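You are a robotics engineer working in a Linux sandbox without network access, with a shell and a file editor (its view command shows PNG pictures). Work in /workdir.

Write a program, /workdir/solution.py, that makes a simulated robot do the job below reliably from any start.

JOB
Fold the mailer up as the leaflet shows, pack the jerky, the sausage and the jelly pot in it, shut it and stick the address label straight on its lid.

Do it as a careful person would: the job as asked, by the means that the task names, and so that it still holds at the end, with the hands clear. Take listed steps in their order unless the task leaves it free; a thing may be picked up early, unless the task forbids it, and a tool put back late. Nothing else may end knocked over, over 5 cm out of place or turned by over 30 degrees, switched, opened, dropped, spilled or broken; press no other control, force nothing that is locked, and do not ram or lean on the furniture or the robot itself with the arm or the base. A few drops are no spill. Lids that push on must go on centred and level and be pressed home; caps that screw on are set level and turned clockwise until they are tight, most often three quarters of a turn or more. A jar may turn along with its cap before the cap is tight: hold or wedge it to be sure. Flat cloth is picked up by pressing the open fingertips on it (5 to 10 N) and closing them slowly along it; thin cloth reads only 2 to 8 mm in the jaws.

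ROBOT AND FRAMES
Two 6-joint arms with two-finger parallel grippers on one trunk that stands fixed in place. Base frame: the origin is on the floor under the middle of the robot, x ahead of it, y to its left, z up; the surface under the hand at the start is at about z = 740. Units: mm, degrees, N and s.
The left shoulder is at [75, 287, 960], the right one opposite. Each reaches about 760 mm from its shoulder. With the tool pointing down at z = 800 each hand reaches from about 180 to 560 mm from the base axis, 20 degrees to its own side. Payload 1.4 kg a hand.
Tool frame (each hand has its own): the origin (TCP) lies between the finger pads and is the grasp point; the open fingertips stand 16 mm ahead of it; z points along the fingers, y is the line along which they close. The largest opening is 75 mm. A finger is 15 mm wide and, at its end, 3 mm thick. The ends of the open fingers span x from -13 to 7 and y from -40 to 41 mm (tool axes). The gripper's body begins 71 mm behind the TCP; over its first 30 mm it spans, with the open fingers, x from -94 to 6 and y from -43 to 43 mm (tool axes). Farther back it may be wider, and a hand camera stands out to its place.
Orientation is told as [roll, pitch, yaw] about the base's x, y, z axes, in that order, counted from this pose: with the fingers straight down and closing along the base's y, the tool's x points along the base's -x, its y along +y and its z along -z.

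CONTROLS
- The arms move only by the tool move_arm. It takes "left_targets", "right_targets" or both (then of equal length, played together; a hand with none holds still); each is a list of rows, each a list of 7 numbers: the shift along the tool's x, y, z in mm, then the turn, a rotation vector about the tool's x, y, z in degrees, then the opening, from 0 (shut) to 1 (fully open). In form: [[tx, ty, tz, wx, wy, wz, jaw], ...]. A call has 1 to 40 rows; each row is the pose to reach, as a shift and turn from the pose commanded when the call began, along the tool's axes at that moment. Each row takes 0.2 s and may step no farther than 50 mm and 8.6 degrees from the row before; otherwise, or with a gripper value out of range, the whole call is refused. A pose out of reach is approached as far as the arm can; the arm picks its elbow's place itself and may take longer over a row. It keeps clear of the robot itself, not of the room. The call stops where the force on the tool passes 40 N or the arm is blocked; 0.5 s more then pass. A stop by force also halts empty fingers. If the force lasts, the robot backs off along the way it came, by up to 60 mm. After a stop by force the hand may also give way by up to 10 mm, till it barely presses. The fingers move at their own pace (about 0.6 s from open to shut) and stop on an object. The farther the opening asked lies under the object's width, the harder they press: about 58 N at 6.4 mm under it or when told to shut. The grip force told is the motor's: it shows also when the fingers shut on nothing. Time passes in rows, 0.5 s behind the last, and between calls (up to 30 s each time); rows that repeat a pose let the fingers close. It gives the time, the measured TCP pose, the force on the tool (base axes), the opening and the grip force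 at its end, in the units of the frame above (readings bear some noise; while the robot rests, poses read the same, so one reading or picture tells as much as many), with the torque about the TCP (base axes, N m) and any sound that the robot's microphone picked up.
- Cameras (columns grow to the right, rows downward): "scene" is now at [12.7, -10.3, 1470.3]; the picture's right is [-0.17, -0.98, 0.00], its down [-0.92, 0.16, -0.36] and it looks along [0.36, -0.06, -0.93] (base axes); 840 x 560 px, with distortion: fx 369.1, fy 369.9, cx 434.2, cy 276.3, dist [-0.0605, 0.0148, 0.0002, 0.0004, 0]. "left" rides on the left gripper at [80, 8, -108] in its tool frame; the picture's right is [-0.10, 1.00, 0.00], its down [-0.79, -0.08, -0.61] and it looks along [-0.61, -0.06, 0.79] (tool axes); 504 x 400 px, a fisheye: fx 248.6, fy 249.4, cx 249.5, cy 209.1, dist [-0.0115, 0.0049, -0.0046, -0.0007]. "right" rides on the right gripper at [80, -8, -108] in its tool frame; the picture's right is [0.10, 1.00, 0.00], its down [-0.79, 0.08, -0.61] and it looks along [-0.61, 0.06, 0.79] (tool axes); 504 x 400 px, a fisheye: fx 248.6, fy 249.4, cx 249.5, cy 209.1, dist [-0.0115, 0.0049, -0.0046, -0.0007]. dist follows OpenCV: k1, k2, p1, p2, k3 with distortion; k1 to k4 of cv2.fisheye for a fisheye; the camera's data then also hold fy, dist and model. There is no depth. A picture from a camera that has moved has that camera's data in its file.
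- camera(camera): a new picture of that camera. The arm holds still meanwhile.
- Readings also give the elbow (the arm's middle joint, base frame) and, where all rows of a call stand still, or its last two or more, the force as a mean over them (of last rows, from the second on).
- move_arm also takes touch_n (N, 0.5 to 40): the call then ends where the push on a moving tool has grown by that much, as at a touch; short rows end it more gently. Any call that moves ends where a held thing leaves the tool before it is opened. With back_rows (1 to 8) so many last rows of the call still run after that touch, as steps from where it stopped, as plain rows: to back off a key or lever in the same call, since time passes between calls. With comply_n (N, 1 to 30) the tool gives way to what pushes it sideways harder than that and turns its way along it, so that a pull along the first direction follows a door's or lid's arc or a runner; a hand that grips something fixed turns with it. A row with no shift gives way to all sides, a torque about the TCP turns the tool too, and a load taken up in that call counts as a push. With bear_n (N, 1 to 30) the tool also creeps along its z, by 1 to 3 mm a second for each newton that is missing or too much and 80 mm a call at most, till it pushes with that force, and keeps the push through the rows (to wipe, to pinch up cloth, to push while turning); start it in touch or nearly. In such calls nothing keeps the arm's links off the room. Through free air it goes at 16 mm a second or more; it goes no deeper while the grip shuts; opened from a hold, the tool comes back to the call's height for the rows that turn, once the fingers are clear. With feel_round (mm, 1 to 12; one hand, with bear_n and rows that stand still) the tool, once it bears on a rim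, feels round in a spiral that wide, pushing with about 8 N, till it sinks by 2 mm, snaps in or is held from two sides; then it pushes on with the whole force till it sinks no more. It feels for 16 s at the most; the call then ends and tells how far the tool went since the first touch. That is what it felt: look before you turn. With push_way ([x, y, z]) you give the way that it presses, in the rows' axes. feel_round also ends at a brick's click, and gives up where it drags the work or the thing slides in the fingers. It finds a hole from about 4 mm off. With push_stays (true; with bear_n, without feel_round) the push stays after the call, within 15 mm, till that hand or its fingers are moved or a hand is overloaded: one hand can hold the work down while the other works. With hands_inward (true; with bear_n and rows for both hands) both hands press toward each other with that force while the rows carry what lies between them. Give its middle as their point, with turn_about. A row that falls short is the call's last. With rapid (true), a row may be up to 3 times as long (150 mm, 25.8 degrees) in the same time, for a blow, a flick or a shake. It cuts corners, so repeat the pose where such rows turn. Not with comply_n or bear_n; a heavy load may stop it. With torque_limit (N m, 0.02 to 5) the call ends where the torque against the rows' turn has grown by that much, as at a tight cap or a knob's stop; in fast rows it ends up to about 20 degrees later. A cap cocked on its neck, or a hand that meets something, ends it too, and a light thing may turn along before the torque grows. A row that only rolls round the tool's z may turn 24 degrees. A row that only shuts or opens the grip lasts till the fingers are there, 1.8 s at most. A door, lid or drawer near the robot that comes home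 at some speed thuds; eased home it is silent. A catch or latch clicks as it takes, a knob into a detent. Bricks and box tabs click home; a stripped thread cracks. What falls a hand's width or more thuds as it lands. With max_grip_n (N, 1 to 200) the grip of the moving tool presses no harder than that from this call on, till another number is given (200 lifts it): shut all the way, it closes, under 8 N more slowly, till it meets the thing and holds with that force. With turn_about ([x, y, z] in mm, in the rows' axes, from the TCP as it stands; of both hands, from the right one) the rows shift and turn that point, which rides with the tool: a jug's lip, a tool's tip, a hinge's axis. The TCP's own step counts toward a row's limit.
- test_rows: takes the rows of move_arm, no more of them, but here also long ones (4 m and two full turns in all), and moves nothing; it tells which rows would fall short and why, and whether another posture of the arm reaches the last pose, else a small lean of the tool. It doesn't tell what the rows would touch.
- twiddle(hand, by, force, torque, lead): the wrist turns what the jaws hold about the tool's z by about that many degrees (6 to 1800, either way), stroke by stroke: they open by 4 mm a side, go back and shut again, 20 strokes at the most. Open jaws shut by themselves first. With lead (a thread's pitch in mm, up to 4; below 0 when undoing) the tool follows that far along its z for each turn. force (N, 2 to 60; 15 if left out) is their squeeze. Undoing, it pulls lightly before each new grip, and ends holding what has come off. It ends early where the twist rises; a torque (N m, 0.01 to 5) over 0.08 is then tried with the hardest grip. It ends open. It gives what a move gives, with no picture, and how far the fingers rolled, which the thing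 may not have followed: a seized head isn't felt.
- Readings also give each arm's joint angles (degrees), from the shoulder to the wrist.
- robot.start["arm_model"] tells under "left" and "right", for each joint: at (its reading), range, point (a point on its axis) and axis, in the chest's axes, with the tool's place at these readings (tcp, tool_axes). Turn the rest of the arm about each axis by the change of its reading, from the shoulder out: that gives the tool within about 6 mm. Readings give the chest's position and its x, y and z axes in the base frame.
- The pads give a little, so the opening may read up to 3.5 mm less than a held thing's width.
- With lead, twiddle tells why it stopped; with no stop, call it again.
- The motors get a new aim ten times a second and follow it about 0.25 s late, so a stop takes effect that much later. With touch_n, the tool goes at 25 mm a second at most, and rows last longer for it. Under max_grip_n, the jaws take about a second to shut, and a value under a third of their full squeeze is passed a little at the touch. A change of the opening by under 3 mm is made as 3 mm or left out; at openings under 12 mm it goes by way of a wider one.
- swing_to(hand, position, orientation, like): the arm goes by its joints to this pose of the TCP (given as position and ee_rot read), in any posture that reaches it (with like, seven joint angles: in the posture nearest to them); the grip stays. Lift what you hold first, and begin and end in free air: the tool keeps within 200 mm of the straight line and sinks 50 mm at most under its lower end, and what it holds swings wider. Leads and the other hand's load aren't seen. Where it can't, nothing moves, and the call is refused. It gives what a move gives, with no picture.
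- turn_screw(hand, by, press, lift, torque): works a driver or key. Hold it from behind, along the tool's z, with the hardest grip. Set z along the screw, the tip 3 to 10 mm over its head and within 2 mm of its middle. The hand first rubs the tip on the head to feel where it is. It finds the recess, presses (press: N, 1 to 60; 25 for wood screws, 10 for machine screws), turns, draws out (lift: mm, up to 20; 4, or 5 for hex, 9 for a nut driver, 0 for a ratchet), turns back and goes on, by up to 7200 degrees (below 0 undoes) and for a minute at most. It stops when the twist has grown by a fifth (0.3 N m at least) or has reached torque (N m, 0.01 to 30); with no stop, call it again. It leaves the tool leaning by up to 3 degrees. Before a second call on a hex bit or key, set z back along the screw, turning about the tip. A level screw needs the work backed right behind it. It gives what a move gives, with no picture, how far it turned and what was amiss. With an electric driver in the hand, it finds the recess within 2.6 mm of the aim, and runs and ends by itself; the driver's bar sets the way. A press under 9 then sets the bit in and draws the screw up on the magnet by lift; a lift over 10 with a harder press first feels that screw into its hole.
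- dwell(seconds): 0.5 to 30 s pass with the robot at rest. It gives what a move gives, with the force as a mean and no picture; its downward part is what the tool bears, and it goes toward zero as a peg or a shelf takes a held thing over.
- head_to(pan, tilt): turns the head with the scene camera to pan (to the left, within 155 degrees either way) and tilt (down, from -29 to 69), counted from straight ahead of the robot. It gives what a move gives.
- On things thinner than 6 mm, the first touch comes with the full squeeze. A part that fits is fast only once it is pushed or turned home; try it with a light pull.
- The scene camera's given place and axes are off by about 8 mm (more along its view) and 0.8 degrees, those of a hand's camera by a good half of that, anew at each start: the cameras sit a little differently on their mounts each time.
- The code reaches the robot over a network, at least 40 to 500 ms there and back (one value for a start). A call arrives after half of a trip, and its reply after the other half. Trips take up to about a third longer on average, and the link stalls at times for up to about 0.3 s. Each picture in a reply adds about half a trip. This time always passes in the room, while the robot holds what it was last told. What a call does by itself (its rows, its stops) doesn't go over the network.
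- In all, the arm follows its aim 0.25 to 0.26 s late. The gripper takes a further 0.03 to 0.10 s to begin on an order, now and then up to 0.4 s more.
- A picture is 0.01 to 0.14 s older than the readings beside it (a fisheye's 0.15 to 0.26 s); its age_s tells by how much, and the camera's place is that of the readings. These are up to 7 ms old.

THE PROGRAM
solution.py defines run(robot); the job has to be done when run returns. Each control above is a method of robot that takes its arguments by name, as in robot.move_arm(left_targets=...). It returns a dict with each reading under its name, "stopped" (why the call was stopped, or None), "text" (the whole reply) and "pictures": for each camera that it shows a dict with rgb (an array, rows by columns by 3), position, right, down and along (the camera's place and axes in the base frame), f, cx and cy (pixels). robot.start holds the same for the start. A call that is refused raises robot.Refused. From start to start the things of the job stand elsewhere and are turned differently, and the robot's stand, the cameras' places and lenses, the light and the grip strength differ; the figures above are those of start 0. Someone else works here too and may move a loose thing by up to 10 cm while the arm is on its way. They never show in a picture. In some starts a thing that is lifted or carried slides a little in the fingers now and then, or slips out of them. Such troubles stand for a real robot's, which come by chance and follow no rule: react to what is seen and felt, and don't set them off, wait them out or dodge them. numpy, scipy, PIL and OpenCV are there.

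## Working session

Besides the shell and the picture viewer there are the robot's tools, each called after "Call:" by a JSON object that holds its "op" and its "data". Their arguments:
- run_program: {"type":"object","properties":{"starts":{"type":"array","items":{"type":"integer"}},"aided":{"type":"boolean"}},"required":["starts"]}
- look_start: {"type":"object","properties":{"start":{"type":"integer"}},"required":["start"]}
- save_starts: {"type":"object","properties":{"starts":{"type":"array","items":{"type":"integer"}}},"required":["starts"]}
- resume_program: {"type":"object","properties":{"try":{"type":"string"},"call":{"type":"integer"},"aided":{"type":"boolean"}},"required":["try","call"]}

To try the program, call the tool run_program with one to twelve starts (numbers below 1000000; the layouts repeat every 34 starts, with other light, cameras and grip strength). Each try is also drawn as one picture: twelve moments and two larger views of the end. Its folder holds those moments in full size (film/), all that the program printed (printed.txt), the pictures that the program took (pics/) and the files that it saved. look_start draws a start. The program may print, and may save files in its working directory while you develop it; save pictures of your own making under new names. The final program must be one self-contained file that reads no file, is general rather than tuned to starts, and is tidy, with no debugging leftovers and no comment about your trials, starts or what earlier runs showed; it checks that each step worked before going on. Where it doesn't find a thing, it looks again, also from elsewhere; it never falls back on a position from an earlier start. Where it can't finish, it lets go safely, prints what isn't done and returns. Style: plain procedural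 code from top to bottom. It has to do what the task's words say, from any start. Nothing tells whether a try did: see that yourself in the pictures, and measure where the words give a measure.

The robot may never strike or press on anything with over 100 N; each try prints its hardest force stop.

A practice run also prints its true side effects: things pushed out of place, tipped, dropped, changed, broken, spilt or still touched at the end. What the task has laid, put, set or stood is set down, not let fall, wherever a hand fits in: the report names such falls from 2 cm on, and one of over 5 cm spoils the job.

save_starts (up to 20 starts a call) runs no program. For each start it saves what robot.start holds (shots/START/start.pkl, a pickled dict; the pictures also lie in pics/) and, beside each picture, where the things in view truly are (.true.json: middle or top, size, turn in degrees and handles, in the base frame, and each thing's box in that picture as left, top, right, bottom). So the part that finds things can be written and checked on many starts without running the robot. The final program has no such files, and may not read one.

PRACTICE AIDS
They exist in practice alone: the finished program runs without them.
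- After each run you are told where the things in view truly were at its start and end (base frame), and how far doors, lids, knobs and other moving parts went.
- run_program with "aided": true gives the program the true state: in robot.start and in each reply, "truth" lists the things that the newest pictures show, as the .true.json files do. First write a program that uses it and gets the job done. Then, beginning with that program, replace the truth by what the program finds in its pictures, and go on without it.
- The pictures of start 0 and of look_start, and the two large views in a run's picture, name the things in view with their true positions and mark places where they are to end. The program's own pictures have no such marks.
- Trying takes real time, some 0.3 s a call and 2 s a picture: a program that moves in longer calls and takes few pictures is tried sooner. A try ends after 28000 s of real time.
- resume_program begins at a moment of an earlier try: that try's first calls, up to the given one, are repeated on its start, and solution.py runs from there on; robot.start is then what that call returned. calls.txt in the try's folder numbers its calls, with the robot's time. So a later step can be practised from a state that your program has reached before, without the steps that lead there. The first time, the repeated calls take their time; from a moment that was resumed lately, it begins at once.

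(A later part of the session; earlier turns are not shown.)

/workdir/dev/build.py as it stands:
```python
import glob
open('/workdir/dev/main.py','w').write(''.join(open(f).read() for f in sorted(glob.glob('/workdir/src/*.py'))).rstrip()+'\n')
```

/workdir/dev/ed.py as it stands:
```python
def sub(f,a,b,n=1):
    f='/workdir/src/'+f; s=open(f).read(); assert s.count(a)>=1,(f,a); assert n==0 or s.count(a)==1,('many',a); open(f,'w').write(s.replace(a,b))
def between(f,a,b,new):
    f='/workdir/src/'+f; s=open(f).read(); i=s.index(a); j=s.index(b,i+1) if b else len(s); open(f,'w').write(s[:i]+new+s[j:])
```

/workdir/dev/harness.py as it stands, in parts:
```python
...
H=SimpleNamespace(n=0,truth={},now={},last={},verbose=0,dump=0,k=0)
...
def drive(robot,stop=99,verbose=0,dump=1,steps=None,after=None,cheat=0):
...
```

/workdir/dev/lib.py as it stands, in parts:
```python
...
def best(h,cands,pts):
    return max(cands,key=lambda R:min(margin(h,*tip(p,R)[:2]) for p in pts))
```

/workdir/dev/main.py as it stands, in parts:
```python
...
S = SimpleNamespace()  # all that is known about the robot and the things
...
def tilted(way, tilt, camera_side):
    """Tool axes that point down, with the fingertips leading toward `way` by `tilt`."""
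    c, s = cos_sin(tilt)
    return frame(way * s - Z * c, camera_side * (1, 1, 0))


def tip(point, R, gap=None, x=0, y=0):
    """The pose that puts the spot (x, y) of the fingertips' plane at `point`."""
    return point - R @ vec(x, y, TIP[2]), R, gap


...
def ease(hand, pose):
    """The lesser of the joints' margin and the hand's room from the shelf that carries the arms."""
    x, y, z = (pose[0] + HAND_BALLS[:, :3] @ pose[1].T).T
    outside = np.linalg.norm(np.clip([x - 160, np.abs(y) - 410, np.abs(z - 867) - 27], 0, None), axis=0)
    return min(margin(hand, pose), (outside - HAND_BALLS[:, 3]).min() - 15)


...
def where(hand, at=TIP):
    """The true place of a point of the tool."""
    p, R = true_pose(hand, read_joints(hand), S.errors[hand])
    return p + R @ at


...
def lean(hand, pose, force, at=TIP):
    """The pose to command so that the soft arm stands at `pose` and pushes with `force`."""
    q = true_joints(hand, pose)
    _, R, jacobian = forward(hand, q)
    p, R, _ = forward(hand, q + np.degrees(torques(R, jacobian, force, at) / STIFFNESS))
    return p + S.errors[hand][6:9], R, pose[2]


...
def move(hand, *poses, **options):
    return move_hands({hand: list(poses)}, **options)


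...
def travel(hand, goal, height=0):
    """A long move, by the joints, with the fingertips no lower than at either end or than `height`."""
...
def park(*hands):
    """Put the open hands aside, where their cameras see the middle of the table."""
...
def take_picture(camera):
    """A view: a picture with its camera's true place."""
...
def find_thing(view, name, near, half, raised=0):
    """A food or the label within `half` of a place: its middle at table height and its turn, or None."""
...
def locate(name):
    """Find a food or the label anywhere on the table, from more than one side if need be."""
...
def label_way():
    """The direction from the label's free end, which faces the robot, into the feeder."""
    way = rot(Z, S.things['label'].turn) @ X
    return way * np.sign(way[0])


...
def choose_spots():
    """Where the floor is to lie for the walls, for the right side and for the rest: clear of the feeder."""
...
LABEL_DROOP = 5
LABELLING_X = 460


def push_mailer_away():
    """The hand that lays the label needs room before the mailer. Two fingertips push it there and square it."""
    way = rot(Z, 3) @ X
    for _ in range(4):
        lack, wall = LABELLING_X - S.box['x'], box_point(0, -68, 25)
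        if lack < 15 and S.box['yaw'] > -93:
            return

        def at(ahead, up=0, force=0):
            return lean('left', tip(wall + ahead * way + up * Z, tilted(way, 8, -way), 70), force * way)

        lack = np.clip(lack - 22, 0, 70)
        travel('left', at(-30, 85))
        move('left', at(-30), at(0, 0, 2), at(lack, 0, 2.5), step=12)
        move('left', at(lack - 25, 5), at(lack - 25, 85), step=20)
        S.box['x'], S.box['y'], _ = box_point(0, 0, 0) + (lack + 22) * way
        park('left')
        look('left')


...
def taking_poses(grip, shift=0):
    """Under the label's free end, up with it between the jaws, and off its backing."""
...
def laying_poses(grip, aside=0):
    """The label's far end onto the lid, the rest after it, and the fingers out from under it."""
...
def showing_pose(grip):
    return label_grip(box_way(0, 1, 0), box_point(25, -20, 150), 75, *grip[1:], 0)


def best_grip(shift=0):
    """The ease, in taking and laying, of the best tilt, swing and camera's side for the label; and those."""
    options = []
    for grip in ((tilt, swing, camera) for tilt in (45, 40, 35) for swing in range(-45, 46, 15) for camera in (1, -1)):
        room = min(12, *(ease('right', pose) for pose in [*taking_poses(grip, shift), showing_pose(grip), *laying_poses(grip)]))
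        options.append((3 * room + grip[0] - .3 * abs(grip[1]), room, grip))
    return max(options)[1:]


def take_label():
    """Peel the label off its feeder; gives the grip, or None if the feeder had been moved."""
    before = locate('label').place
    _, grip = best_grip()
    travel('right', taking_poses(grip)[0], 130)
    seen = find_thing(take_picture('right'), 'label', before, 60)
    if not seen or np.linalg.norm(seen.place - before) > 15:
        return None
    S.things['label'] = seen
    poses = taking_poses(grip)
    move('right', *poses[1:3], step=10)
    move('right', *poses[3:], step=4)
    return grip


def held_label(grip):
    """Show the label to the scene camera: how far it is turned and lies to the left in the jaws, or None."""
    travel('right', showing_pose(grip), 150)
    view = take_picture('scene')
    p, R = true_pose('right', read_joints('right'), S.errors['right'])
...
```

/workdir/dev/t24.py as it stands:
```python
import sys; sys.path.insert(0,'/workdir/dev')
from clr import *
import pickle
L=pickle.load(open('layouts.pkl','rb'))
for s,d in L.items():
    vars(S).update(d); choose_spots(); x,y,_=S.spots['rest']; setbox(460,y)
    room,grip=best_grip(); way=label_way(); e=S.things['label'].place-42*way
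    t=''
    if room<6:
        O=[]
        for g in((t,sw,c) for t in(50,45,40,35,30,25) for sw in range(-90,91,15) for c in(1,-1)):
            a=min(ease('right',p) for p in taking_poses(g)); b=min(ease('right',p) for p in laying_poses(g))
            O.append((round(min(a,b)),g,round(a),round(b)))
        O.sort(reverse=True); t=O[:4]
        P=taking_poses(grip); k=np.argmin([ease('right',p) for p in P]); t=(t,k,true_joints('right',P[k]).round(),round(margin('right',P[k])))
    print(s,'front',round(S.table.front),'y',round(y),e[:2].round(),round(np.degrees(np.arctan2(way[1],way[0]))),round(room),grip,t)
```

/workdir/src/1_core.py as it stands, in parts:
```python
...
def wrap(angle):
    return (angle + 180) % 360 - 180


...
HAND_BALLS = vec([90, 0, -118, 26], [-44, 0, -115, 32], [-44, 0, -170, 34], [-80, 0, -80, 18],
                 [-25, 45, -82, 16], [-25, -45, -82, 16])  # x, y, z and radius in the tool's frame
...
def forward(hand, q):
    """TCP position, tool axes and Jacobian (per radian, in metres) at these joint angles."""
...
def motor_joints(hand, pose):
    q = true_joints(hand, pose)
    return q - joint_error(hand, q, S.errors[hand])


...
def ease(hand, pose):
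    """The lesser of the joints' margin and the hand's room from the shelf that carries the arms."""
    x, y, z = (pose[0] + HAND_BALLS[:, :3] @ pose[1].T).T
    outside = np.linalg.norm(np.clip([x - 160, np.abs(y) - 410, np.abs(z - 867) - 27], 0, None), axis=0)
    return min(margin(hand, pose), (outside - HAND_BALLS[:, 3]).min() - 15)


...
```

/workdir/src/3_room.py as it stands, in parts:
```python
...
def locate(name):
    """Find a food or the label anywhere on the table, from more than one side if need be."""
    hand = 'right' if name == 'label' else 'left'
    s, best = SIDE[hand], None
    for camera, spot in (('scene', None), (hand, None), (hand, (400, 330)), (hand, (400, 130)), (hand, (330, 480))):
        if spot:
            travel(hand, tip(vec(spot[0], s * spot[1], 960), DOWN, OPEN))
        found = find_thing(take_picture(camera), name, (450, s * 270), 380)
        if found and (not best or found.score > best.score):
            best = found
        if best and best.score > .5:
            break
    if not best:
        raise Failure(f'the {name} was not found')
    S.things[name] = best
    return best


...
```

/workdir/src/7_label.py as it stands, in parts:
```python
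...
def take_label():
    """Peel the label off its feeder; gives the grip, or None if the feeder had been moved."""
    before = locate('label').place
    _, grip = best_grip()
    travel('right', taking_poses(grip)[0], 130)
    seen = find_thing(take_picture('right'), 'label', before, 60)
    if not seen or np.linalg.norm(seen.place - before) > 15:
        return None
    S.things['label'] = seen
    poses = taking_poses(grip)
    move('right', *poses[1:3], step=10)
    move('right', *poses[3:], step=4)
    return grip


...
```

View /workdir/dev/a.png

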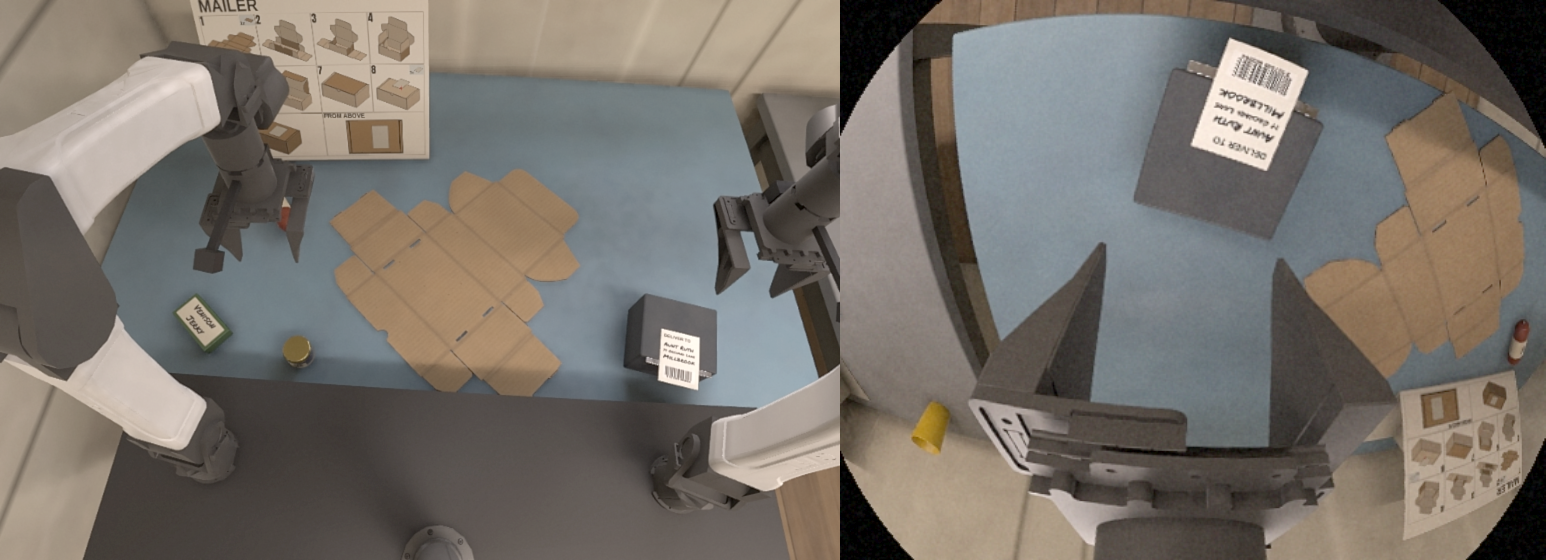

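```bash
cd /workdir/dev; cat > e1.py <<'E'
from ed import *
between('7_label.py','def best_grip(','def take_label(','''def best_grip(shift=0):
    """The ease, in taking and laying, of the best tilt, swing and camera's side for the label; and those."""
    options = []
    for grip in product((45, 40, 35, 30), range(-45, 46, 15), (1, -1)):
        poses = *taking_poses(grip, shift), showing_pose(grip), *laying_poses(grip)
        room = min(8, *(ease('right', pose) for pose in poses))
        options.append((3 * room + grip[0] - .3 * abs(grip[1]), room, grip))
    return max(options)[1:]


def nudge_feeder():
    """Slide the feeder a little to one side if the label cannot be reached where it stands."""
    middle = locate('label').place + 42 * label_way()
    if best_grip()[0] > 0:
        return
    way = max((s * np.cross(Z, label_way()) for s in (1, -1)), key=lambda side: best_grip(FEEDER_NUDGE * side)[0])

    def at(ahead, height=25, force=0):
        pose = tip(middle + (ahead - 60) * way + height * Z, tilted(way, 10, way), 70, x=7)
        return lean('right', pose, force * way)

    travel('right', at(-20, 110))
    move('right', at(-20), at(0, force=1), at(FEEDER_NUDGE, force=2), step=10)
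    move('right', at(0), at(0, 110), step=20)
    park('right')


''')
sub('7_label.py',"LABELLING_X = 460\n","LABELLING_X = 460\nFEEDER_NUDGE = 35\n")
sub('7_label.py',"    push_mailer_away()\n    for","    push_mailer_away()\n    nudge_feeder()\n    for")
E
python e1.py; python build.py; python t24.py | cut -c1-60 | paste - - ; cat > ../solution.py <<'E'
import sys; sys.path.insert(0,'/workdir/dev')
from harness import *
from harness import drive
import main
def t():
    locate('label'); choose_spots(); old=dict(S.box); x,y,_=S.spots['rest']; S.box.update(x=460,y=y,yaw=-90)
    nudge_feeder()
    for _ in range(3):
        g=take_label(); print('grip',g,best_grip()[0])
        if g:
            take_picture('right'); r=main.held_label(g); take_picture('right'); t=H.truth['address label']; print(t['centre'],t['yaw'],t['tilt'], where('right'))
            if r: break
        park('right')
def run(robot): drive(robot,stop=1,after=t)
E
```

```text
0 front 140 y -30 [ 170. -461.] 17 6 (45, 30, 1) ([(9, (30, 	1 front 220 y -30 [ 435. -479.] 7 8 (45, -15, -1) 
2 front 195 y -30 [ 347. -392.] -15 7 (45, 0, -1) 	3 front 190 y -30 [ 325. -444.] -31 8 (45, 0, -1) 
4 front 200 y -11 [ 346. -310.] -19 8 (45, 0, -1) 	5 front 235 y -30 [ 344. -368.] -29 8 (45, 0, -1) 
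6 front 280 y -30 [ 486. -353.] -30 8 (45, 0, -1) 	7 front 205 y -30 [ 298. -480.] 12 8 (45, 30, 1) 
8 front 245 y -30 [ 358. -471.] 29 4 (45, 15, 1) ([(4, (50, 	9 front 195 y 44 [ 453. -253.] -21 8 (45, 0, -1) 
10 front 195 y 44 [ 218. -339.] 36 6 (35, 45, 1) ([(6, (35, 	11 front 220 y -30 [ 416. -334.] -22 8 (45, 0, -1) 
12 front 265 y -30 [ 528. -332.] -38 8 (45, 0, -1) 	13 front 210 y -30 [ 255. -356.] -12 8 (35, -30, -1) 
14 front 200 y -30 [ 316. -358.] 2 8 (45, 30, 1) 	15 front 230 y -30 [ 390. -361.] -24 8 (45, 0, -1) 
16 front 320 y -30 [ 510. -478.] 10 8 (45, -15, -1) 	17 front 275 y 3 [ 561. -236.] -36 8 (45, 0, -1) 
18 front 200 y -30 [ 347. -446.] -37 8 (45, 0, -1) 	19 front 185 y -30 [ 411. -516.] 24 4 (45, 15, 1) ([(4, (50,
20 front 225 y -30 [ 478. -413.] 5 8 (45, 0, -1) 	21 front 210 y -30 [ 407. -420.] 1 8 (45, 0, -1) 
22 front 280 y -30 [ 398. -422.] -2 8 (45, 0, -1) 	23 front 275 y -30 [ 470. -345.] -15 8 (45, 0, -1) 
24 front 200 y -30 [ 277. -488.] 4 8 (45, 30, 1) 	25 front 230 y -30 [ 344. -570.] 29 1 (45, 15, 1) ([(2, (40,
26 front 235 y -30 [ 467. -353.] -2 8 (45, 0, -1) 	27 front 230 y -30 [ 464. -347.] -10 8 (45, 0, -1) 
28 front 205 y -30 [ 444. -471.] 14 8 (45, 30, 1) 	29 front 230 y 32 [ 517. -298.] 16 8 (45, 0, -1) 
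30 front 195 y -30 [ 200. -347.] -12 -22 (45, 45, 1) ([(-2, 	31 front 315 y 26 [ 384. -267.] -27 8 (45, 0, -1) 
32 front 245 y -30 [ 494. -417.] 10 8 (45, 0, -1) 	33 front 200 y -30 [ 396. -327.] -27 8 (45, 0, -1) 
```

Call:
{"op": "run_program", "data": {"starts": [30,25,13,10,0,1], "aided": true}}

```text
start 30: the program ran to its end; ended at 135 s after 64 calls; force stops 0; side effects: none; picture: runs/089_start30/film.png
truly, at the start (base frame, mm): mailer middle [371.0, 23.0, 741.0], turned -133.0 degrees; jerky middle [276.0, 424.0, 750.0], turned -130.0 degrees; mailer inside top [374.0, 20.0, 743.0], turned -133.0 degrees; sausage middle [525.0, 344.0, 758.0], turned -144.0 degrees; jelly pot middle [234.0, 243.0, 759.0], turned -102.0 degrees; address label middle [241.0, -356.0, 815.0], turned -102.0 degrees; label feeder middle [281.0, -365.0, 777.0], turned -102.0 degrees; mailer left front ear middle [388.0, 179.0, 741.0], turned to -0.0 degrees (shut 90.0, open 0.0); mailer front wall middle [302.0, 88.0, 741.0], turned to 0.0 degrees (shut 90.0, open 0.0); mailer left outer wall middle [464.0, 122.0, 741.0], turned to 0.0 degrees (shut 90.0, open 0.0); mailer left wall top middle [490.0, 149.0, 741.0], turned to 0.0 degrees (shut 90.0, open 0.0); mailer left inner wall middle [515.0, 176.0, 741.0], turned to 0.0 degrees (shut 90.0, open 0.0); mailer right lid wing middle [432.0, -192.0, 741.0], turned to 0.0 degrees (shut 90.0, open 0.0); mailer right back ear middle [355.0, -133.0, 741.0], turned to 0.0 degrees (shut 90.0, open 0.0); mailer right front ear middle [217.0, -4.0, 741.0], turned to -0.0 degrees (shut 90.0, open 0.0); mailer right inner wall middle [228.0, -131.0, 741.0], turned to 0.0 degrees (shut 90.0, open 0.0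)
truly, at the end (base frame, mm): mailer middle [371.0, 23.0, 741.0], turned -133.0 degrees; jerky middle [276.0, 424.0, 750.0], turned -130.0 degrees; mailer inside top [374.0, 20.0, 743.0], turned -133.0 degrees; sausage middle [525.0, 344.0, 758.0], turned -144.0 degrees; jelly pot middle [234.0, 243.0, 759.0], turned -102.0 degrees; address label middle [241.0, -356.0, 815.0], turned -102.0 degrees; label feeder middle [281.0, -365.0, 777.0], turned -102.0 degrees; mailer left front ear middle [388.0, 179.0, 741.0], turned to -0.0 degrees (shut 90.0, open 0.0); mailer right inner wall middle [228.0, -131.0, 741.0], turned to 0.0 degrees (shut 90.0, open 0.0); mailer left inner wall middle [515.0, 176.0, 741.0], turned to 0.0 degrees (shut 90.0, open 0.0); mailer left wall top middle [490.0, 149.0, 741.0], turned to 0.0 degrees (shut 90.0, open 0.0); mailer right wall top middle [253.0, -104.0, 741.0], turned to 0.0 degrees (shut 90.0, open 0.0); mailer left outer wall middle [464.0, 122.0, 741.0], turned to 0.0 degrees (shut 90.0, open 0.0); mailer right back ear middle [355.0, -133.0, 741.0], turned to 0.0 degrees (shut 90.0, open 0.0); mailer front wall middle [302.0, 88.0, 741.0], turned to 0.0 degrees (shut 90.0, open 0.0); mailer right lid wing middle [432.0, -192.0, 741.0], turned to 0.0 degrees (shut 90.0, open 0.0)
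truly, parts that move: mailer left front ear turns from 90 (shut) to 0 (open) degrees: -0 at the start, -0 to -0 on the way, -0 at the end; mailer front wall turns from 90 (shut) to 0 (open) degrees: 0 at the start, 0 to 0 on the way, 0 at the end; mailer left outer wall turns from 90 (shut) to 0 (open) degrees: 0 at the start, 0 to 0 on the way, 0 at the end; mailer left wall top turns from 90 (shut) to 0 (open) degrees: 0 at the start, 0 to 0 on the way, 0 at the end; mailer left inner wall turns from 90 (shut) to 0 (open) degrees: 0 at the start, 0 to 0 on the way, 0 at the end; mailer right lid wing turns from 90 (shut) to 0 (open) degrees: 0 at the start, 0 to 0 on the way, 0 at the end; mailer right back ear turns from 90 (shut) to 0 (open) degrees: 0 at the start, 0 to 0 on the way, 0 at the end; mailer right front ear turns from 90 (shut) to 0 (open) degrees: -0 at the start, -0 to -0 on the way, -0 at the end
0@0 1@51 FAILURE the right hand could not get there: out of reach real 125s

start 25: the program ran to its end; ended at 150 s after 72 calls; force stops 0; side effects: parcel label is still touched; picture: runs/089_start25/film.png
truly, at the start (base frame, mm): mailer middle [332.0, -70.0, 741.0], turned -97.0 degrees; jerky middle [567.0, 161.0, 750.0], turned -21.0 degrees; mailer inside top [336.0, -70.0, 743.0], turned -97.0 degrees; sausage middle [317.0, 194.0, 758.0], turned -168.0 degrees; jelly pot middle [538.0, 355.0, 759.0], turned 100.0 degrees; address label middle [381.0, -550.0, 815.0], turned -61.0 degrees; mailer left wall top middle [353.0, 102.0, 741.0], turned to 0.0 degrees (shut 90.0, open 0.0); mailer left inner wall middle [357.0, 139.0, 741.0], turned to 0.0 degrees (shut 90.0, open 0.0); mailer left outer wall middle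 [348.0, 65.0, 741.0], turned to 0.0 degrees (shut 90.0, open 0.0); mailer left front ear middle [253.0, 66.0, 741.0], turned to -0.0 degrees (shut 90.0, open 0.0); mailer right outer wall middle [316.0, -204.0, 741.0], turned to 0.0 degrees (shut 90.0, open 0.0); mailer front wall middle [237.0, -58.0, 741.0], turned to 0.0 degrees (shut 90.0, open 0.0); mailer right front ear middle [223.0, -183.0, 741.0], turned to -0.0 degrees (shut 90.0, open 0.0); mailer back wall middle [428.0, -81.0, 741.0], turned to -0.0 degrees (shut 90.0, open 0.0); mailer right wall top middle [311.0, -242.0, 741.0], turned to 0.0 degrees (shut 90.0, open 0.0); mailer right back ear middle [411.0, -205.0, 741.0], turned to 0.0 degrees (shut 90.0, open 0.0)
truly, at the end (base frame, mm): mailer middle [332.0, -70.0, 741.0], turned -97.0 degrees; jerky middle [567.0, 161.0, 750.0], turned -21.0 degrees; mailer inside top [336.0, -70.0, 743.0], turned -97.0 degrees; sausage middle [317.0, 194.0, 758.0], turned -168.0 degrees; jelly pot middle [538.0, 355.0, 759.0], turned 100.0 degrees; address label middle [451.0, -57.0, 884.0], turned -90.0 degrees; mailer back wall middle [428.0, -81.0, 741.0], turned to -0.0 degrees (shut 90.0, open 0.0); mailer left back ear middle [441.0, 43.0, 741.0], turned to 0.0 degrees (shut 90.0, open 0.0); mailer lid middle [521.0, -93.0, 741.0], turned to -0.0 degrees (shut 90.0, open 0.0); mailer left outer wall middle [348.0, 65.0, 741.0], turned to 0.0 degrees (shut 90.0, open 0.0); mailer left lid wing middle [535.0, 22.0, 741.0], turned to 0.0 degrees (shut 90.0, open 0.0); mailer right back ear middle [411.0, -205.0, 741.0], turned to 0.0 degrees (shut 90.0, open 0.0); mailer left wall top middle [353.0, 102.0, 741.0], turned to 0.0 degrees (shut 90.0,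 open 0.0); mailer right lid wing middle [508.0, -207.0, 741.0], turned to 0.0 degrees (shut 90.0, open 0.0); mailer right outer wall middle [316.0, -204.0, 741.0], turned to 0.0 degrees (shut 90.0, open 0.0); mailer front wall middle [237.0, -58.0, 741.0], turned to 0.0 degrees (shut 90.0, open 0.0)
truly, parts that move: mailer left wall top turns from 90 (shut) to 0 (open) degrees: 0 at the start, 0 to 0 on the way, 0 at the end; mailer left inner wall turns from 90 (shut) to 0 (open) degrees: 0 at the start, 0 to 0 on the way, 0 at the end; mailer left outer wall turns from 90 (shut) to 0 (open) degrees: 0 at the start, 0 to 0 on the way, 0 at the end; mailer left front ear turns from 90 (shut) to 0 (open) degrees: -0 at the start, -0 to -0 on the way, -0 at the end; mailer right outer wall turns from 90 (shut) to 0 (open) degrees: 0 at the start, 0 to 0 on the way, 0 at the end; mailer front wall turns from 90 (shut) to 0 (open) degrees: 0 at the start, 0 to 0 on the way, 0 at the end; mailer right front ear turns from 90 (shut) to 0 (open) degrees: -0 at the start, -0 to -0 on the way, -0 at the end; mailer back wall turns from 90 (shut) to 0 (open) degrees: -0 at the start, -0 to -0 on the way, -0 at the end
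0@0 1@51 real 152s

start 13: the program ran to its end; ended at 130 s after 69 calls; force stops 0; side effects: parcel label is still touched; picture: runs/089_start13/film.png
truly, at the start (base frame, mm): mailer middle [408.0, -11.0, 741.0], turned -128.0 degrees; jerky middle [528.0, 283.0, 750.0], turned -113.0 degrees; mailer inside top [411.0, -14.0, 743.0], turned -128.0 degrees; sausage middle [398.0, 418.0, 758.0], turned 79.0 degrees; jelly pot middle [302.0, 336.0, 759.0], turned -111.0 degrees; address label middle [296.0, -365.0, 815.0], turned -102.0 degrees; mailer right outer wall middle [324.0, -117.0, 741.0], turned to 0.0 degrees (shut 90.0, open 0.0); mailer right wall top middle [300.0, -147.0, 741.0], turned to 0.0 degrees (shut 90.0, open 0.0); mailer right front ear middle [256.0, -50.0, 741.0], turned to -0.0 degrees (shut 90.0, open 0.0); mailer right inner wall middle [277.0, -176.0, 741.0], turned to 0.0 degrees (shut 90.0, open 0.0); mailer right back ear middle [405.0, -168.0, 741.0], turned to 0.0 degrees (shut 90.0, open 0.0); mailer front wall middle [333.0, 48.0, 741.0], turned to 0.0 degrees (shut 90.0, open 0.0); mailer back wall middle [483.0, -71.0, 741.0], turned to -0.0 degrees (shut 90.0, open 0.0); mailer right lid wing middle [486.0, -220.0, 741.0], turned to 0.0 degrees (shut 90.0, open 0.0); mailer lid middle [557.0, -129.0, 741.0], turned to -0.0 degrees (shut 90.0, open 0.0); mailer left front ear middle [412.0, 146.0, 741.0], turned to -0.0 degrees (shut 90.0, open 0.0)
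truly, at the end (base frame, mm): mailer middle [408.0, -11.0, 741.0], turned -128.0 degrees; jerky middle [528.0, 283.0, 750.0], turned -113.0 degrees; mailer inside top [411.0, -14.0, 743.0], turned -128.0 degrees; sausage middle [398.0, 418.0, 758.0], turned 79.0 degrees; jelly pot middle [302.0, 336.0, 759.0], turned -111.0 degrees; address label middle [477.0, -50.0, 876.0], turned -89.0 degrees; mailer back wall middle [483.0, -71.0, 741.0], turned to -0.0 degrees (shut 90.0, open 0.0); mailer right back ear middle [405.0, -168.0, 741.0], turned to 0.0 degrees (shut 90.0, open 0.0); mailer right outer wall middle [324.0, -117.0, 741.0], turned to 0.0 degrees (shut 90.0, open 0.0); mailer front wall middle [333.0, 48.0, 741.0], turned to 0.0 degrees (shut 90.0, open 0.0); mailer left back ear middle [560.0, 28.0, 741.0], turned to 0.0 degrees (shut 90.0, open 0.0); mailer left outer wall middle [492.0, 95.0, 741.0], turned to 0.0 degrees (shut 90.0, open 0.0); mailer lid middle [557.0, -129.0, 741.0], turned to -0.0 degrees (shut 90.0, open 0.0); mailer right wall top middle [300.0, -147.0, 741.0], turned to 0.0 degrees (shut 90.0, open 0.0); mailer right front ear middle [256.0, -50.0, 741.0], turned to -0.0 degrees (shut 90.0, open 0.0); mailer left wall top middle [516.0, 125.0, 741.0], turned to 0.0 degrees (shut 90.0, open 0.0)
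truly, parts that move: mailer right outer wall turns from 90 (shut) to 0 (open) degrees: 0 at the start, 0 to 0 on the way, 0 at the end; mailer right wall top turns from 90 (shut) to 0 (open) degrees: 0 at the start, 0 to 0 on the way, 0 at the end; mailer right front ear turns from 90 (shut) to 0 (open) degrees: -0 at the start, -0 to -0 on the way, -0 at the end; mailer right inner wall turns from 90 (shut) to 0 (open) degrees: 0 at the start, 0 to 0 on the way, 0 at the end; mailer right back ear turns from 90 (shut) to 0 (open) degrees: 0 at the start, 0 to 0 on the way, 0 at the end; mailer front wall turns from 90 (shut) to 0 (open) degrees: 0 at the start, 0 to 0 on the way, 0 at the end; mailer back wall turns from 90 (shut) to 0 (open) degrees: -0 at the start, -0 to -0 on the way, -0 at the end; mailer right lid wing turns from 90 (shut) to 0 (open) degrees: 0 at the start, 0 to 0 on the way, 0 at the end
0@0 1@51 real 139s

start 10: the program ran to its end; ended at 165 s after 69 calls; force stops 0; side effects: parcel label is still touched; picture: runs/089_start10/film.png
truly, at the start (base frame, mm): mailer middle [465.0, -59.0, 741.0], turned 79.0 degrees; jerky middle [505.0, 297.0, 750.0], turned -42.0 degrees; mailer inside top [461.0, -58.0, 743.0], turned 79.0 degrees; sausage middle [306.0, 380.0, 758.0], turned 85.0 degrees; jelly pot middle [280.0, 260.0, 759.0], turned 180.0 degrees; address label middle [252.0, -314.0, 815.0], turned -54.0 degrees; mailer right lid wing middle [301.0, 92.0, 741.0], turned to 0.0 degrees (shut 90.0, open 0.0); label feeder middle [285.0, -290.0, 777.0], turned -54.0 degrees; mailer right back ear middle [397.0, 82.0, 741.0], turned to 0.0 degrees (shut 90.0, open 0.0); mailer lid middle [278.0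, -21.0, 741.0], turned to -0.0 degrees (shut 90.0, open 0.0); mailer left inner wall middle [423.0, -266.0, 741.0], turned to 0.0 degrees (shut 90.0, open 0.0); mailer tuck flap middle [189.0, -3.0, 741.0], turned to -0.0 degrees (shut 90.0, open 0.0); mailer right wall top middle [499.0, 111.0, 741.0], turned to 0.0 degrees (shut 90.0, open 0.0); mailer back wall middle [371.0, -40.0, 741.0], turned to -0.0 degrees (shut 90.0, open 0.0); mailer right inner wall middle [507.0, 147.0, 741.0], turned to 0.0 degrees (shut 90.0, open 0.0); mailer right outer wall middle [492.0, 74.0, 741.0], turned to 0.0 degrees (shut 90.0, open 0.0)
truly, at the end (base frame, mm): mailer middle [465.0, -59.0, 741.0], turned 79.0 degrees; jerky middle [505.0, 297.0, 750.0], turned -42.0 degrees; mailer inside top [461.0, -58.0, 743.0], turned 79.0 degrees; sausage middle [306.0, 380.0, 758.0], turned 85.0 degrees; jelly pot middle [280.0, 260.0, 759.0], turned 180.0 degrees; address label middle [473.0, 16.0, 878.0], turned -90.0 degrees; mailer back wall middle [371.0, -40.0, 741.0], turned to -0.0 degrees (shut 90.0, open 0.0); mailer right back ear middle [397.0, 82.0, 741.0], turned to 0.0 degrees (shut 90.0, open 0.0); mailer right outer wall middle [492.0, 74.0, 741.0], turned to 0.0 degrees (shut 90.0, open 0.0); mailer right wall top middle [499.0, 111.0, 741.0], turned to 0.0 degrees (shut 90.0, open 0.0); mailer right lid wing middle [301.0, 92.0, 741.0], turned to 0.0 degrees (shut 90.0, open 0.0); mailer front wall middle [559.0, -78.0, 741.0], turned to 0.0 degrees (shut 90.0, open 0.0); mailer lid middle [278.0, -21.0, 741.0], turned to -0.0 degrees (shut 90.0, open 0.0); mailer right front ear middle [582.0, 44.0, 741.0], turned to -0.0 degrees (shut 90.0, open 0.0); mailer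 right inner wall middle [507.0, 147.0, 741.0], turned to 0.0 degrees (shut 90.0, open 0.0); mailer left back ear middle [347.0, -163.0, 741.0], turned to 0.0 degrees (shut 90.0, open 0.0)
truly, parts that move: mailer right lid wing turns from 90 (shut) to 0 (open) degrees: 0 at the start, 0 to 0 on the way, 0 at the end; mailer right back ear turns from 90 (shut) to 0 (open) degrees: 0 at the start, 0 to 0 on the way, 0 at the end; mailer lid turns from 90 (shut) to 0 (open) degrees: -0 at the start, -0 to -0 on the way, -0 at the end; mailer left inner wall turns from 90 (shut) to 0 (open) degrees: 0 at the start, 0 to 0 on the way, 0 at the end; mailer tuck flap turns from 90 (shut) to 0 (open) degrees: -0 at the start, -0 to -0 on the way, -0 at the end; mailer right wall top turns from 90 (shut) to 0 (open) degrees: 0 at the start, 0 to 0 on the way, 0 at the end; mailer back wall turns from 90 (shut) to 0 (open) degrees: -0 at the start, -0 to -0 on the way, -0 at the end; mailer right inner wall turns from 90 (shut) to 0 (open) degrees: 0 at the start, 0 to 0 on the way, 0 at the end
0@0 1@51 real 165s

start 0: the program ran to its end; ended at 129 s after 65 calls; force stops 0; side effects: parcel label is still touched; picture: runs/089_start0/film.png
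truly, at the start (base frame, mm): mailer middle [303.0, -115.0, 741.0], turned -83.0 degrees; jerky middle [406.0, 179.0, 750.0], turned -115.0 degrees; mailer inside top [307.0, -114.0, 743.0], turned -83.0 degrees; sausage middle [240.0, 272.0, 758.0], turned -91.0 degrees; jelly pot middle [378.0, 363.0, 759.0], turned 141.0 degrees; address label middle [210.0, -449.0, 815.0], turned -73.0 degrees; mailer left inner wall middle [277.0, 94.0, 741.0], turned to 0.0 degrees (shut 90.0, open 0.0); mailer right wall top middle [324.0, -287.0, 741.0], turned to -0.0 degrees (shut 90.0, open 0.0); mailer right inner wall middle [329.0, -324.0, 741.0], turned to -0.0 degrees (shut 90.0, open 0.0); mailer left wall top middle [282.0, 57.0, 741.0], turned to 0.0 degrees (shut 90.0, open 0.0); label feeder middle [249.0, -437.0, 777.0], turned -73.0 degrees; mailer right outer wall middle [320.0, -249.0, 741.0], turned to 0.0 degrees (shut 90.0, open 0.0); mailer left outer wall middle [286.0, 20.0, 741.0], turned to 0.0 degrees (shut 90.0, open 0.0); mailer right front ear middle [224.0, -251.0, 741.0], turned to 0.0 degrees (shut 90.0, open 0.0); mailer left front ear middle [194.0, -2.0, 741.0], turned to -0.0 degrees (shut 90.0, open 0.0); mailer right back ear middle [412.0, -227.0, 741.0], turned to 0.0 degrees (shut 90.0, open 0.0)
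truly, at the end (base frame, mm): mailer middle [303.0, -115.0, 741.0], turned -83.0 degrees; jerky middle [406.0, 179.0, 750.0], turned -115.0 degrees; mailer inside top [307.0, -114.0, 743.0], turned -83.0 degrees; sausage middle [240.0, 272.0, 758.0], turned -91.0 degrees; jelly pot middle [378.0, 363.0, 759.0], turned 141.0 degrees; address label middle [455.0, -56.0, 882.0], turned -91.0 degrees; mailer back wall middle [398.0, -103.0, 741.0], turned to -0.0 degrees (shut 90.0, open 0.0); mailer lid middle [492.0, -91.0, 741.0], turned to 0.0 degrees (shut 90.0, open 0.0); mailer left back ear middle [381.0, 21.0, 742.0], turned to 0.0 degrees (shut 90.0, open 0.0); mailer left lid wing middle [478.0, 23.0, 742.0], turned to 0.0 degrees (shut 90.0, open 0.0); mailer left outer wall middle [286.0, 20.0, 742.0], turned to 0.0 degrees (shut 90.0, open 0.0); mailer tuck flap middle [582.0, -80.0, 741.0], turned to 0.0 degrees (shut 90.0, open 0.0); mailer right back ear middle [412.0, -227.0, 741.0], turned to 0.0 degrees (shut 90.0, open 0.0); mailer right lid wing middle [507.0, -206.0, 741.0], turned to 0.0 degrees (shut 90.0, open 0.0); mailer left wall top middle [282.0, 57.0, 742.0], turned to -0.0 degrees (shut 90.0, open 0.0); mailer left inner wall middle [277.0, 94.0, 742.0], turned to -0.0 degrees (shut 90.0, open 0.0)
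truly, parts that move: mailer left inner wall turns from 90 (shut) to 0 (open) degrees: 0 at the start, 0 to 0 on the way, -0 at the end; mailer right wall top turns from 90 (shut) to 0 (open) degrees: -0 at the start, -0 to -0 on the way, -0 at the end; mailer right inner wall turns from 90 (shut) to 0 (open) degrees: -0 at the start, -0 to -0 on the way, -0 at the end; mailer left wall top turns from 90 (shut) to 0 (open) degrees: 0 at the start, 0 to 0 on the way, -0 at the end; mailer right outer wall turns from 90 (shut) to 0 (open) degrees: 0 at the start, 0 to 0 on the way, 0 at the end; mailer left outer wall turns from 90 (shut) to 0 (open) degrees: 0 at the start, 0 to 0 on the way, 0 at the end; mailer right front ear turns from 90 (shut) to 0 (open) degrees: 0 at the start, 0 to 0 on the way, 0 at the end; mailer left front ear turns from 90 (shut) to 0 (open) degrees: -0 at the start, -0 to -0 on the way, -0 at the end
0@0 1@51 real 143s

start 1: the program ran to its end; ended at 121 s after 70 calls; force stops 0; side effects: parcel label is still touched; picture: runs/089_start1/film.png
truly, at the start (base frame, mm): mailer middle [407.0, -67.0, 741.0], turned -122.0 degrees; jerky middle [589.0, 204.0, 750.0], turned -125.0 degrees; mailer inside top [410.0, -69.0, 743.0], turned -122.0 degrees; sausage middle [308.0, 225.0, 758.0], turned 81.0 degrees; jelly pot middle [452.0, 274.0, 759.0], turned -110.0 degrees; address label middle [477.0, -474.0, 815.0], turned -83.0 degrees; mailer right front ear middle [260.0, -122.0, 741.0], turned to -0.0 degrees (shut 90.0, open 0.0); mailer right outer wall middle [335.0, -181.0, 741.0], turned to 0.0 degrees (shut 90.0, open 0.0); mailer front wall middle [326.0, -16.0, 741.0], turned to 0.0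 degrees (shut 90.0, open 0.0); mailer right wall top middle [315.0, -213.0, 741.0], turned to 0.0 degrees (shut 90.0, open 0.0); mailer right inner wall middle [295.0, -245.0, 741.0], turned to 0.0 degrees (shut 90.0, open 0.0); mailer right back ear middle [421.0, -223.0, 741.0], turned to 0.0 degrees (shut 90.0, open 0.0); mailer back wall middle [488.0, -118.0, 741.0], turned to -0.0 degrees (shut 90.0, open 0.0); mailer left front ear middle [394.0, 90.0, 741.0], turned to -0.0 degrees (shut 90.0, open 0.0); mailer left outer wall middle [479.0, 48.0, 741.0], turned to 0.0 degrees (shut 90.0, open 0.0); mailer right lid wing middle [507.0, -266.0, 741.0], turned to 0.0 degrees (shut 90.0, open 0.0)
truly, at the end (base frame, mm): mailer middle [407.0, -67.0, 741.0], turned -122.0 degrees; jerky middle [589.0, 204.0, 750.0], turned -125.0 degrees; mailer inside top [410.0, -69.0, 743.0], turned -122.0 degrees; sausage middle [308.0, 225.0, 758.0], turned 81.0 degrees; jelly pot middle [452.0, 274.0, 759.0], turned -110.0 degrees; address label middle [479.0, -47.0, 879.0], turned -90.0 degrees; mailer back wall middle [488.0, -118.0, 741.0], turned to -0.0 degrees (shut 90.0, open 0.0); mailer left outer wall middle [479.0, 48.0, 741.0], turned to 0.0 degrees (shut 90.0, open 0.0); mailer front wall middle [326.0, -16.0, 741.0], turned to 0.0 degrees (shut 90.0, open 0.0); mailer left back ear middle [554.0, -11.0, 741.0], turned to 0.0 degrees (shut 90.0, open 0.0); mailer left wall top middle [499.0, 80.0, 741.0], turned to 0.0 degrees (shut 90.0, open 0.0); mailer left front ear middle [394.0, 90.0, 741.0], turned to -0.0 degrees (shut 90.0, open 0.0); mailer right outer wall middle [335.0, -181.0, 741.0], turned to 0.0 degrees (shut 90.0, open 0.0); mailer left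 inner wall middle [519.0, 112.0, 741.0], turned to 0.0 degrees (shut 90.0, open 0.0); mailer right back ear middle [421.0, -223.0, 741.0], turned to 0.0 degrees (shut 90.0, open 0.0); mailer lid middle [568.0, -168.0, 741.0], turned to -0.0 degrees (shut 90.0, open 0.0)
truly, parts that move: mailer right front ear turns from 90 (shut) to 0 (open) degrees: -0 at the start, -0 to -0 on the way, -0 at the end; mailer right outer wall turns from 90 (shut) to 0 (open) degrees: 0 at the start, 0 to 0 on the way, 0 at the end; mailer front wall turns from 90 (shut) to 0 (open) degrees: 0 at the start, 0 to 0 on the way, 0 at the end; mailer right wall top turns from 90 (shut) to 0 (open) degrees: 0 at the start, 0 to 0 on the way, 0 at the end; mailer right inner wall turns from 90 (shut) to 0 (open) degrees: 0 at the start, 0 to 0 on the way, 0 at the end; mailer right back ear turns from 90 (shut) to 0 (open) degrees: 0 at the start, 0 to 0 on the way, 0 at the end; mailer back wall turns from 90 (shut) to 0 (open) degrees: -0 at the start, -0 to -0 on the way, -0 at the end; mailer left front ear turns from 90 (shut) to 0 (open) degrees: -0 at the start, -0 to -0 on the way, -0 at the end
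0@0 1@51 real 130s
```

```bash
cd /workdir; for s in 30 25 13 10 0 1; do echo "--- $s"; tail -n +2 runs/089_start$s/log.txt | cut -c1-220; done
```

```text
--- 30
  1 calibrate:837 M371,23,0 y-133 t0 sausa525,344,18 y-144 t0 jerky276,424,10 y-130 t0 jelly234,243,19 y-102 t0 addre241,-356,75 y-102 t0 label281,-365,37 y-102 t0 
  51 LOOK calibrate:851 d0.000 0.1s err 1.5,-4.3,-0.4 
  52 find label scene 0.86 err [-7. -2.] 0
  53 find label scene 0.86 err [-7. -2.] 0
  58 find label scene 0.86 err [-7. -2.] 0
  59 take_label:1894  r[ 343 -249 132]g75 right hand out of reach, approached as far as the arm can:row 22 (row 22: the arm would meet the robot's body; short by 5.0 mm and 6.0 degrees)
  62 take_label:1894  r[ 334 -258 152]g45 right hand out of reach, approached as far as the arm can:row 7 (row 7: the arm would meet the robot's body; short by 6.0 mm and 4.0 degrees)
FAILURE the right hand could not get there: out of reach
--- 25
  1 calibrate:837 M332,-70,0 y-97 t0 sausa317,194,18 y-168 t0 jerky567,161,10 y-21 t0 jelly538,355,19 y100 t0 addre381,-550,75 y-61 t0 
  4 calibrate:839 label417,-530,37 y-61 t0 
  51 LOOK calibrate:851 d0.001 0.1s err 11.8,-8.5,0.5 
  52 find label scene 0.55 err [ 1. -9.] 64
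  53 find label scene None
  55 find label right None
  58 find label right 0.81 err [ 7. -3.] -0
  59 find label scene None
  61 find label right 0.81 err [ 7. -3.] -0
  64 find label right 0.78 err [12.  4.] 0
  66 take_label:1901 addre383,-548,128 y-61 t49 r[521 -79 149]g0
grip (45, 15, 1) 2.5505186197453895
  69 held_label:1907 addre451,-57,144 y-90 t21 r[ 27 -20 153]g0
  held (45, 15, 1) (np.float64(0.0), np.float64(-4.030839325320141e-15))
[451.0, -57.0, 884.0] -90.0 21 [439.8 -56.5 893. ]
--- 13
  1 calibrate:837 M408,-11,0 y-128 t0 sausa398,418,18 y79 t0 jerky528,283,10 y-113 t0 jelly302,336,19 y-111 t0 addre296,-365,75 y-102 t0 
  4 calibrate:839 label336,-373,37 y-102 t0 
  51 LOOK calibrate:851 d0.000 0.1s err -13.6,-5.0,-0.8 
  52 find label scene 0.80 err [-14.  -7.] -0
  53 find label scene 0.80 err [-14.  -7.] -0
  58 find label scene 0.80 err [-14.  -7.] -0
  61 find label right 0.73 err [-15.  -6.] -0
  63 take_label:1901 addre296,-365,129 y-102 t63 r[ 339 -191 152]g0
grip (30, -30, -1) -1.779583935828498
  66 held_label:1907 addre477,-51,136 y-89 t22 r[ 26 -21 150]g0
  held (30, -30, -1) (np.float64(0.0), np.float64(-1.7523620962919912e-15))
[477.0, -50.0, 876.0] -89.0 22 [439.7 -55.9 890.4]
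--- 10
  1 calibrate:837 M465,-59,0 y79 t0 sausa306,380,18 y85 t0 jerky505,297,10 y-42 t0 jelly280,260,19 y180 t0 addre252,-314,75 y-54 t0 label285,-290,37 y-54 t0 
  51 LOOK calibrate:851 d0.000 0.1s err -5.5,-0.3,-0.5 
  52 find label scene 0.81 err [-4. -2.] 0
  53 find label scene 0.81 err [-4. -2.] 0
  58 find label scene 0.81 err [-4. -2.] 0
  61 find label right 0.68 err [-5.  2.] 1
  63 take_label:1901 addre254,-313,128 y-53 t53 r[ 361 -224 151]g0
grip (40, 30, 1) -2.6374653935266963
  66 held_label:1907 addre473,16,138 y-90 t21 r[ 26 -18 151]g0
  held (40, 30, 1) (np.float64(0.0), np.float64(1.0000000000000022))
[473.0, 16.0, 878.0] -90.0 21 [441.2  17.5 890.9]
--- 0
  1 calibrate:837 M303,-115,0 y-83 t0 sausa240,272,18 y-91 t0 jerky406,179,10 y-115 t0 jelly378,363,19 y141 t0 addre210,-449,75 y-73 t0 label249,-437,37 y-73 t0 
  51 LOOK calibrate:851 d0.000 0.1s err 5.4,4.8,0.5 
  52 find label scene 0.70 err [10. -6.] 0
  53 find label scene 0.70 err [10. -6.] 1
  54 find label scene 0.70 err [10. -6.] 0
  57 find label right 0.79 err [10. -3.] 2
  59 take_label:1901 addre211,-449,128 y-73 t58 r[ 425 -252 151]g0
grip (35, 15, 1) 3.9777345580516936
  62 held_label:1907 addre455,-56,142 y-91 t21 r[ 26 -20 151]g0
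  held (35, 15, 1) (np.float64(0.0), np.float64(-0.9999999999999989))
[455.0, -56.0, 882.0] -91.0 21 [439.7 -55.7 891. ]
--- 1
  1 calibrate:837 M407,-67,0 y-122 t0 sausa308,225,18 y81 t0 jerky589,204,10 y-125 t0 jelly452,274,19 y-110 t0 addre477,-474,75 y-83 t0 
  4 calibrate:839 label517,-470,37 y-83 t0 
  51 LOOK calibrate:851 d0.000 0.1s err 0.5,-1.5,0.3 
  52 find label scene None
  54 find label right None
  57 find label right 0.88 err [-6. -2.] 0
  58 find label scene 0.69 err [-7. -4.] -2
  59 find label scene 0.69 err [-7. -4.] -2
  62 find label right 0.78 err [-9. -5.] 0
  64 take_label:1901 addre481,-475,130 y-83 t49 r[450 -4 151]g0
grip (45, -15, -1) 8
  67 held_label:1907 addre479,-47,140 y-90 t20 r[ 22 -19 153]g0
  held (45, -15, -1) (np.float64(0.0), np.float64(4.000000000000006))
[479.0, -47.0, 879.0] -90.0 21 [441.1 -52.5 892.5]
```

```bash
cd /workdir/dev; cat > e1.py <<'E'
from ed import *
sub('1_core.py','''    x, y, z = (pose[0] + HAND_BALLS[:, :3] @ pose[1].T).T
''','''    p, R, _ = forward(hand, motor_joints(hand, pose))
    x, y, z = (p + HAND_BALLS[:, :3] @ R.T).T
''')
sub('3_room.py',"        if best and best.score > .5:","        if best and best.score > (.65 if name == 'label' else .5):")
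sub('7_label.py','''    before = locate('label').place
''','''    before = locate('label')
''')
sub('7_label.py','''    seen = find_thing(take_picture('right'), 'label', before, 60)
    if not seen or np.linalg.norm(seen.place - before) > 15:''','''    seen = find_thing(take_picture('right'), 'label', before.place, 60)
    if not seen or np.linalg.norm(seen.place - before.place) > 15 or abs(wrap(2 * (seen.turn - before.turn))) > 16:''')
E
python e1.py; python build.py; cd ..; sed -i 's/drive(robot,stop=1,after=t)/drive(robot,stop=1,after=t,verbose=1)/' solution.py
```

```text
(no output)
```

Call:
{"op": "resume_program", "data": {"try": "089_start30", "call": 51, "aided": true}}

```text
start 30: the program ran to its end; ended at 135 s after 13 calls; force stops 0; side effects: none; picture: runs/090_start30/film.png
truly, at the start (base frame, mm): mailer middle [371.0, 23.0, 741.0], turned -133.0 degrees; jerky middle [276.0, 424.0, 750.0], turned -130.0 degrees; mailer inside top [374.0, 20.0, 743.0], turned -133.0 degrees; sausage middle [525.0, 344.0, 758.0], turned -144.0 degrees; jelly pot middle [234.0, 243.0, 759.0], turned -102.0 degrees; address label middle [241.0, -356.0, 815.0], turned -102.0 degrees; label feeder middle [281.0, -365.0, 777.0], turned -102.0 degrees; mailer left front ear middle [388.0, 179.0, 741.0], turned to -0.0 degrees (shut 90.0, open 0.0); mailer front wall middle [302.0, 88.0, 741.0], turned to 0.0 degrees (shut 90.0, open 0.0); mailer left outer wall middle [464.0, 122.0, 741.0], turned to 0.0 degrees (shut 90.0, open 0.0); mailer left wall top middle [490.0, 149.0, 741.0], turned to 0.0 degrees (shut 90.0, open 0.0); mailer left inner wall middle [515.0, 176.0, 741.0], turned to 0.0 degrees (shut 90.0, open 0.0); mailer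 right lid wing middle [432.0, -192.0, 741.0], turned to 0.0 degrees (shut 90.0, open 0.0); mailer right back ear middle [355.0, -133.0, 741.0], turned to 0.0 degrees (shut 90.0, open 0.0); mailer right front ear middle [217.0, -4.0, 741.0], turned to -0.0 degrees (shut 90.0, open 0.0); mailer right inner wall middle [228.0, -131.0, 741.0], turned to 0.0 degrees (shut 90.0, open 0.0)
truly, at the end (base frame, mm): mailer middle [371.0, 23.0, 741.0], turned -133.0 degrees; jerky middle [276.0, 424.0, 750.0], turned -130.0 degrees; mailer inside top [374.0, 20.0, 743.0], turned -133.0 degrees; sausage middle [525.0, 344.0, 758.0], turned -144.0 degrees; jelly pot middle [234.0, 243.0, 759.0], turned -102.0 degrees; address label middle [241.0, -356.0, 815.0], turned -102.0 degrees; label feeder middle [281.0, -365.0, 777.0], turned -102.0 degrees; mailer left front ear middle [388.0, 179.0, 741.0], turned to -0.0 degrees (shut 90.0, open 0.0); mailer right inner wall middle [228.0, -131.0, 741.0], turned to 0.0 degrees (shut 90.0, open 0.0); mailer left inner wall middle [515.0, 176.0, 741.0], turned to 0.0 degrees (shut 90.0, open 0.0); mailer left wall top middle [490.0, 149.0, 741.0], turned to 0.0 degrees (shut 90.0, open 0.0); mailer right wall top middle [253.0, -104.0, 741.0], turned to 0.0 degrees (shut 90.0, open 0.0); mailer left outer wall middle [464.0, 122.0, 741.0], turned to 0.0 degrees (shut 90.0, open 0.0); mailer right back ear middle [355.0, -133.0, 741.0], turned to 0.0 degrees (shut 90.0, open 0.0); mailer front wall middle [302.0, 88.0, 741.0], turned to 0.0 degrees (shut 90.0, open 0.0); mailer right lid wing middle [432.0, -192.0, 741.0], turned to 0.0 degrees (shut 90.0, open 0.0)
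truly, parts that move: mailer left front ear turns from 90 (shut) to 0 (open) degrees: -0 at the start, -0 to -0 on the way, -0 at the end; mailer front wall turns from 90 (shut) to 0 (open) degrees: 0 at the start, 0 to 0 on the way, 0 at the end; mailer left outer wall turns from 90 (shut) to 0 (open) degrees: 0 at the start, 0 to 0 on the way, 0 at the end; mailer left wall top turns from 90 (shut) to 0 (open) degrees: 0 at the start, 0 to 0 on the way, 0 at the end; mailer left inner wall turns from 90 (shut) to 0 (open) degrees: 0 at the start, 0 to 0 on the way, 0 at the end; mailer right lid wing turns from 90 (shut) to 0 (open) degrees: 0 at the start, 0 to 0 on the way, 0 at the end; mailer right back ear turns from 90 (shut) to 0 (open) degrees: 0 at the start, 0 to 0 on the way, 0 at the end; mailer right front ear turns from 90 (shut) to 0 (open) degrees: -0 at the start, -0 to -0 on the way, -0 at the end
checkpoint 0.9 1 51
1@51 FAILURE the right hand could not get there: out of reach real 29s
```

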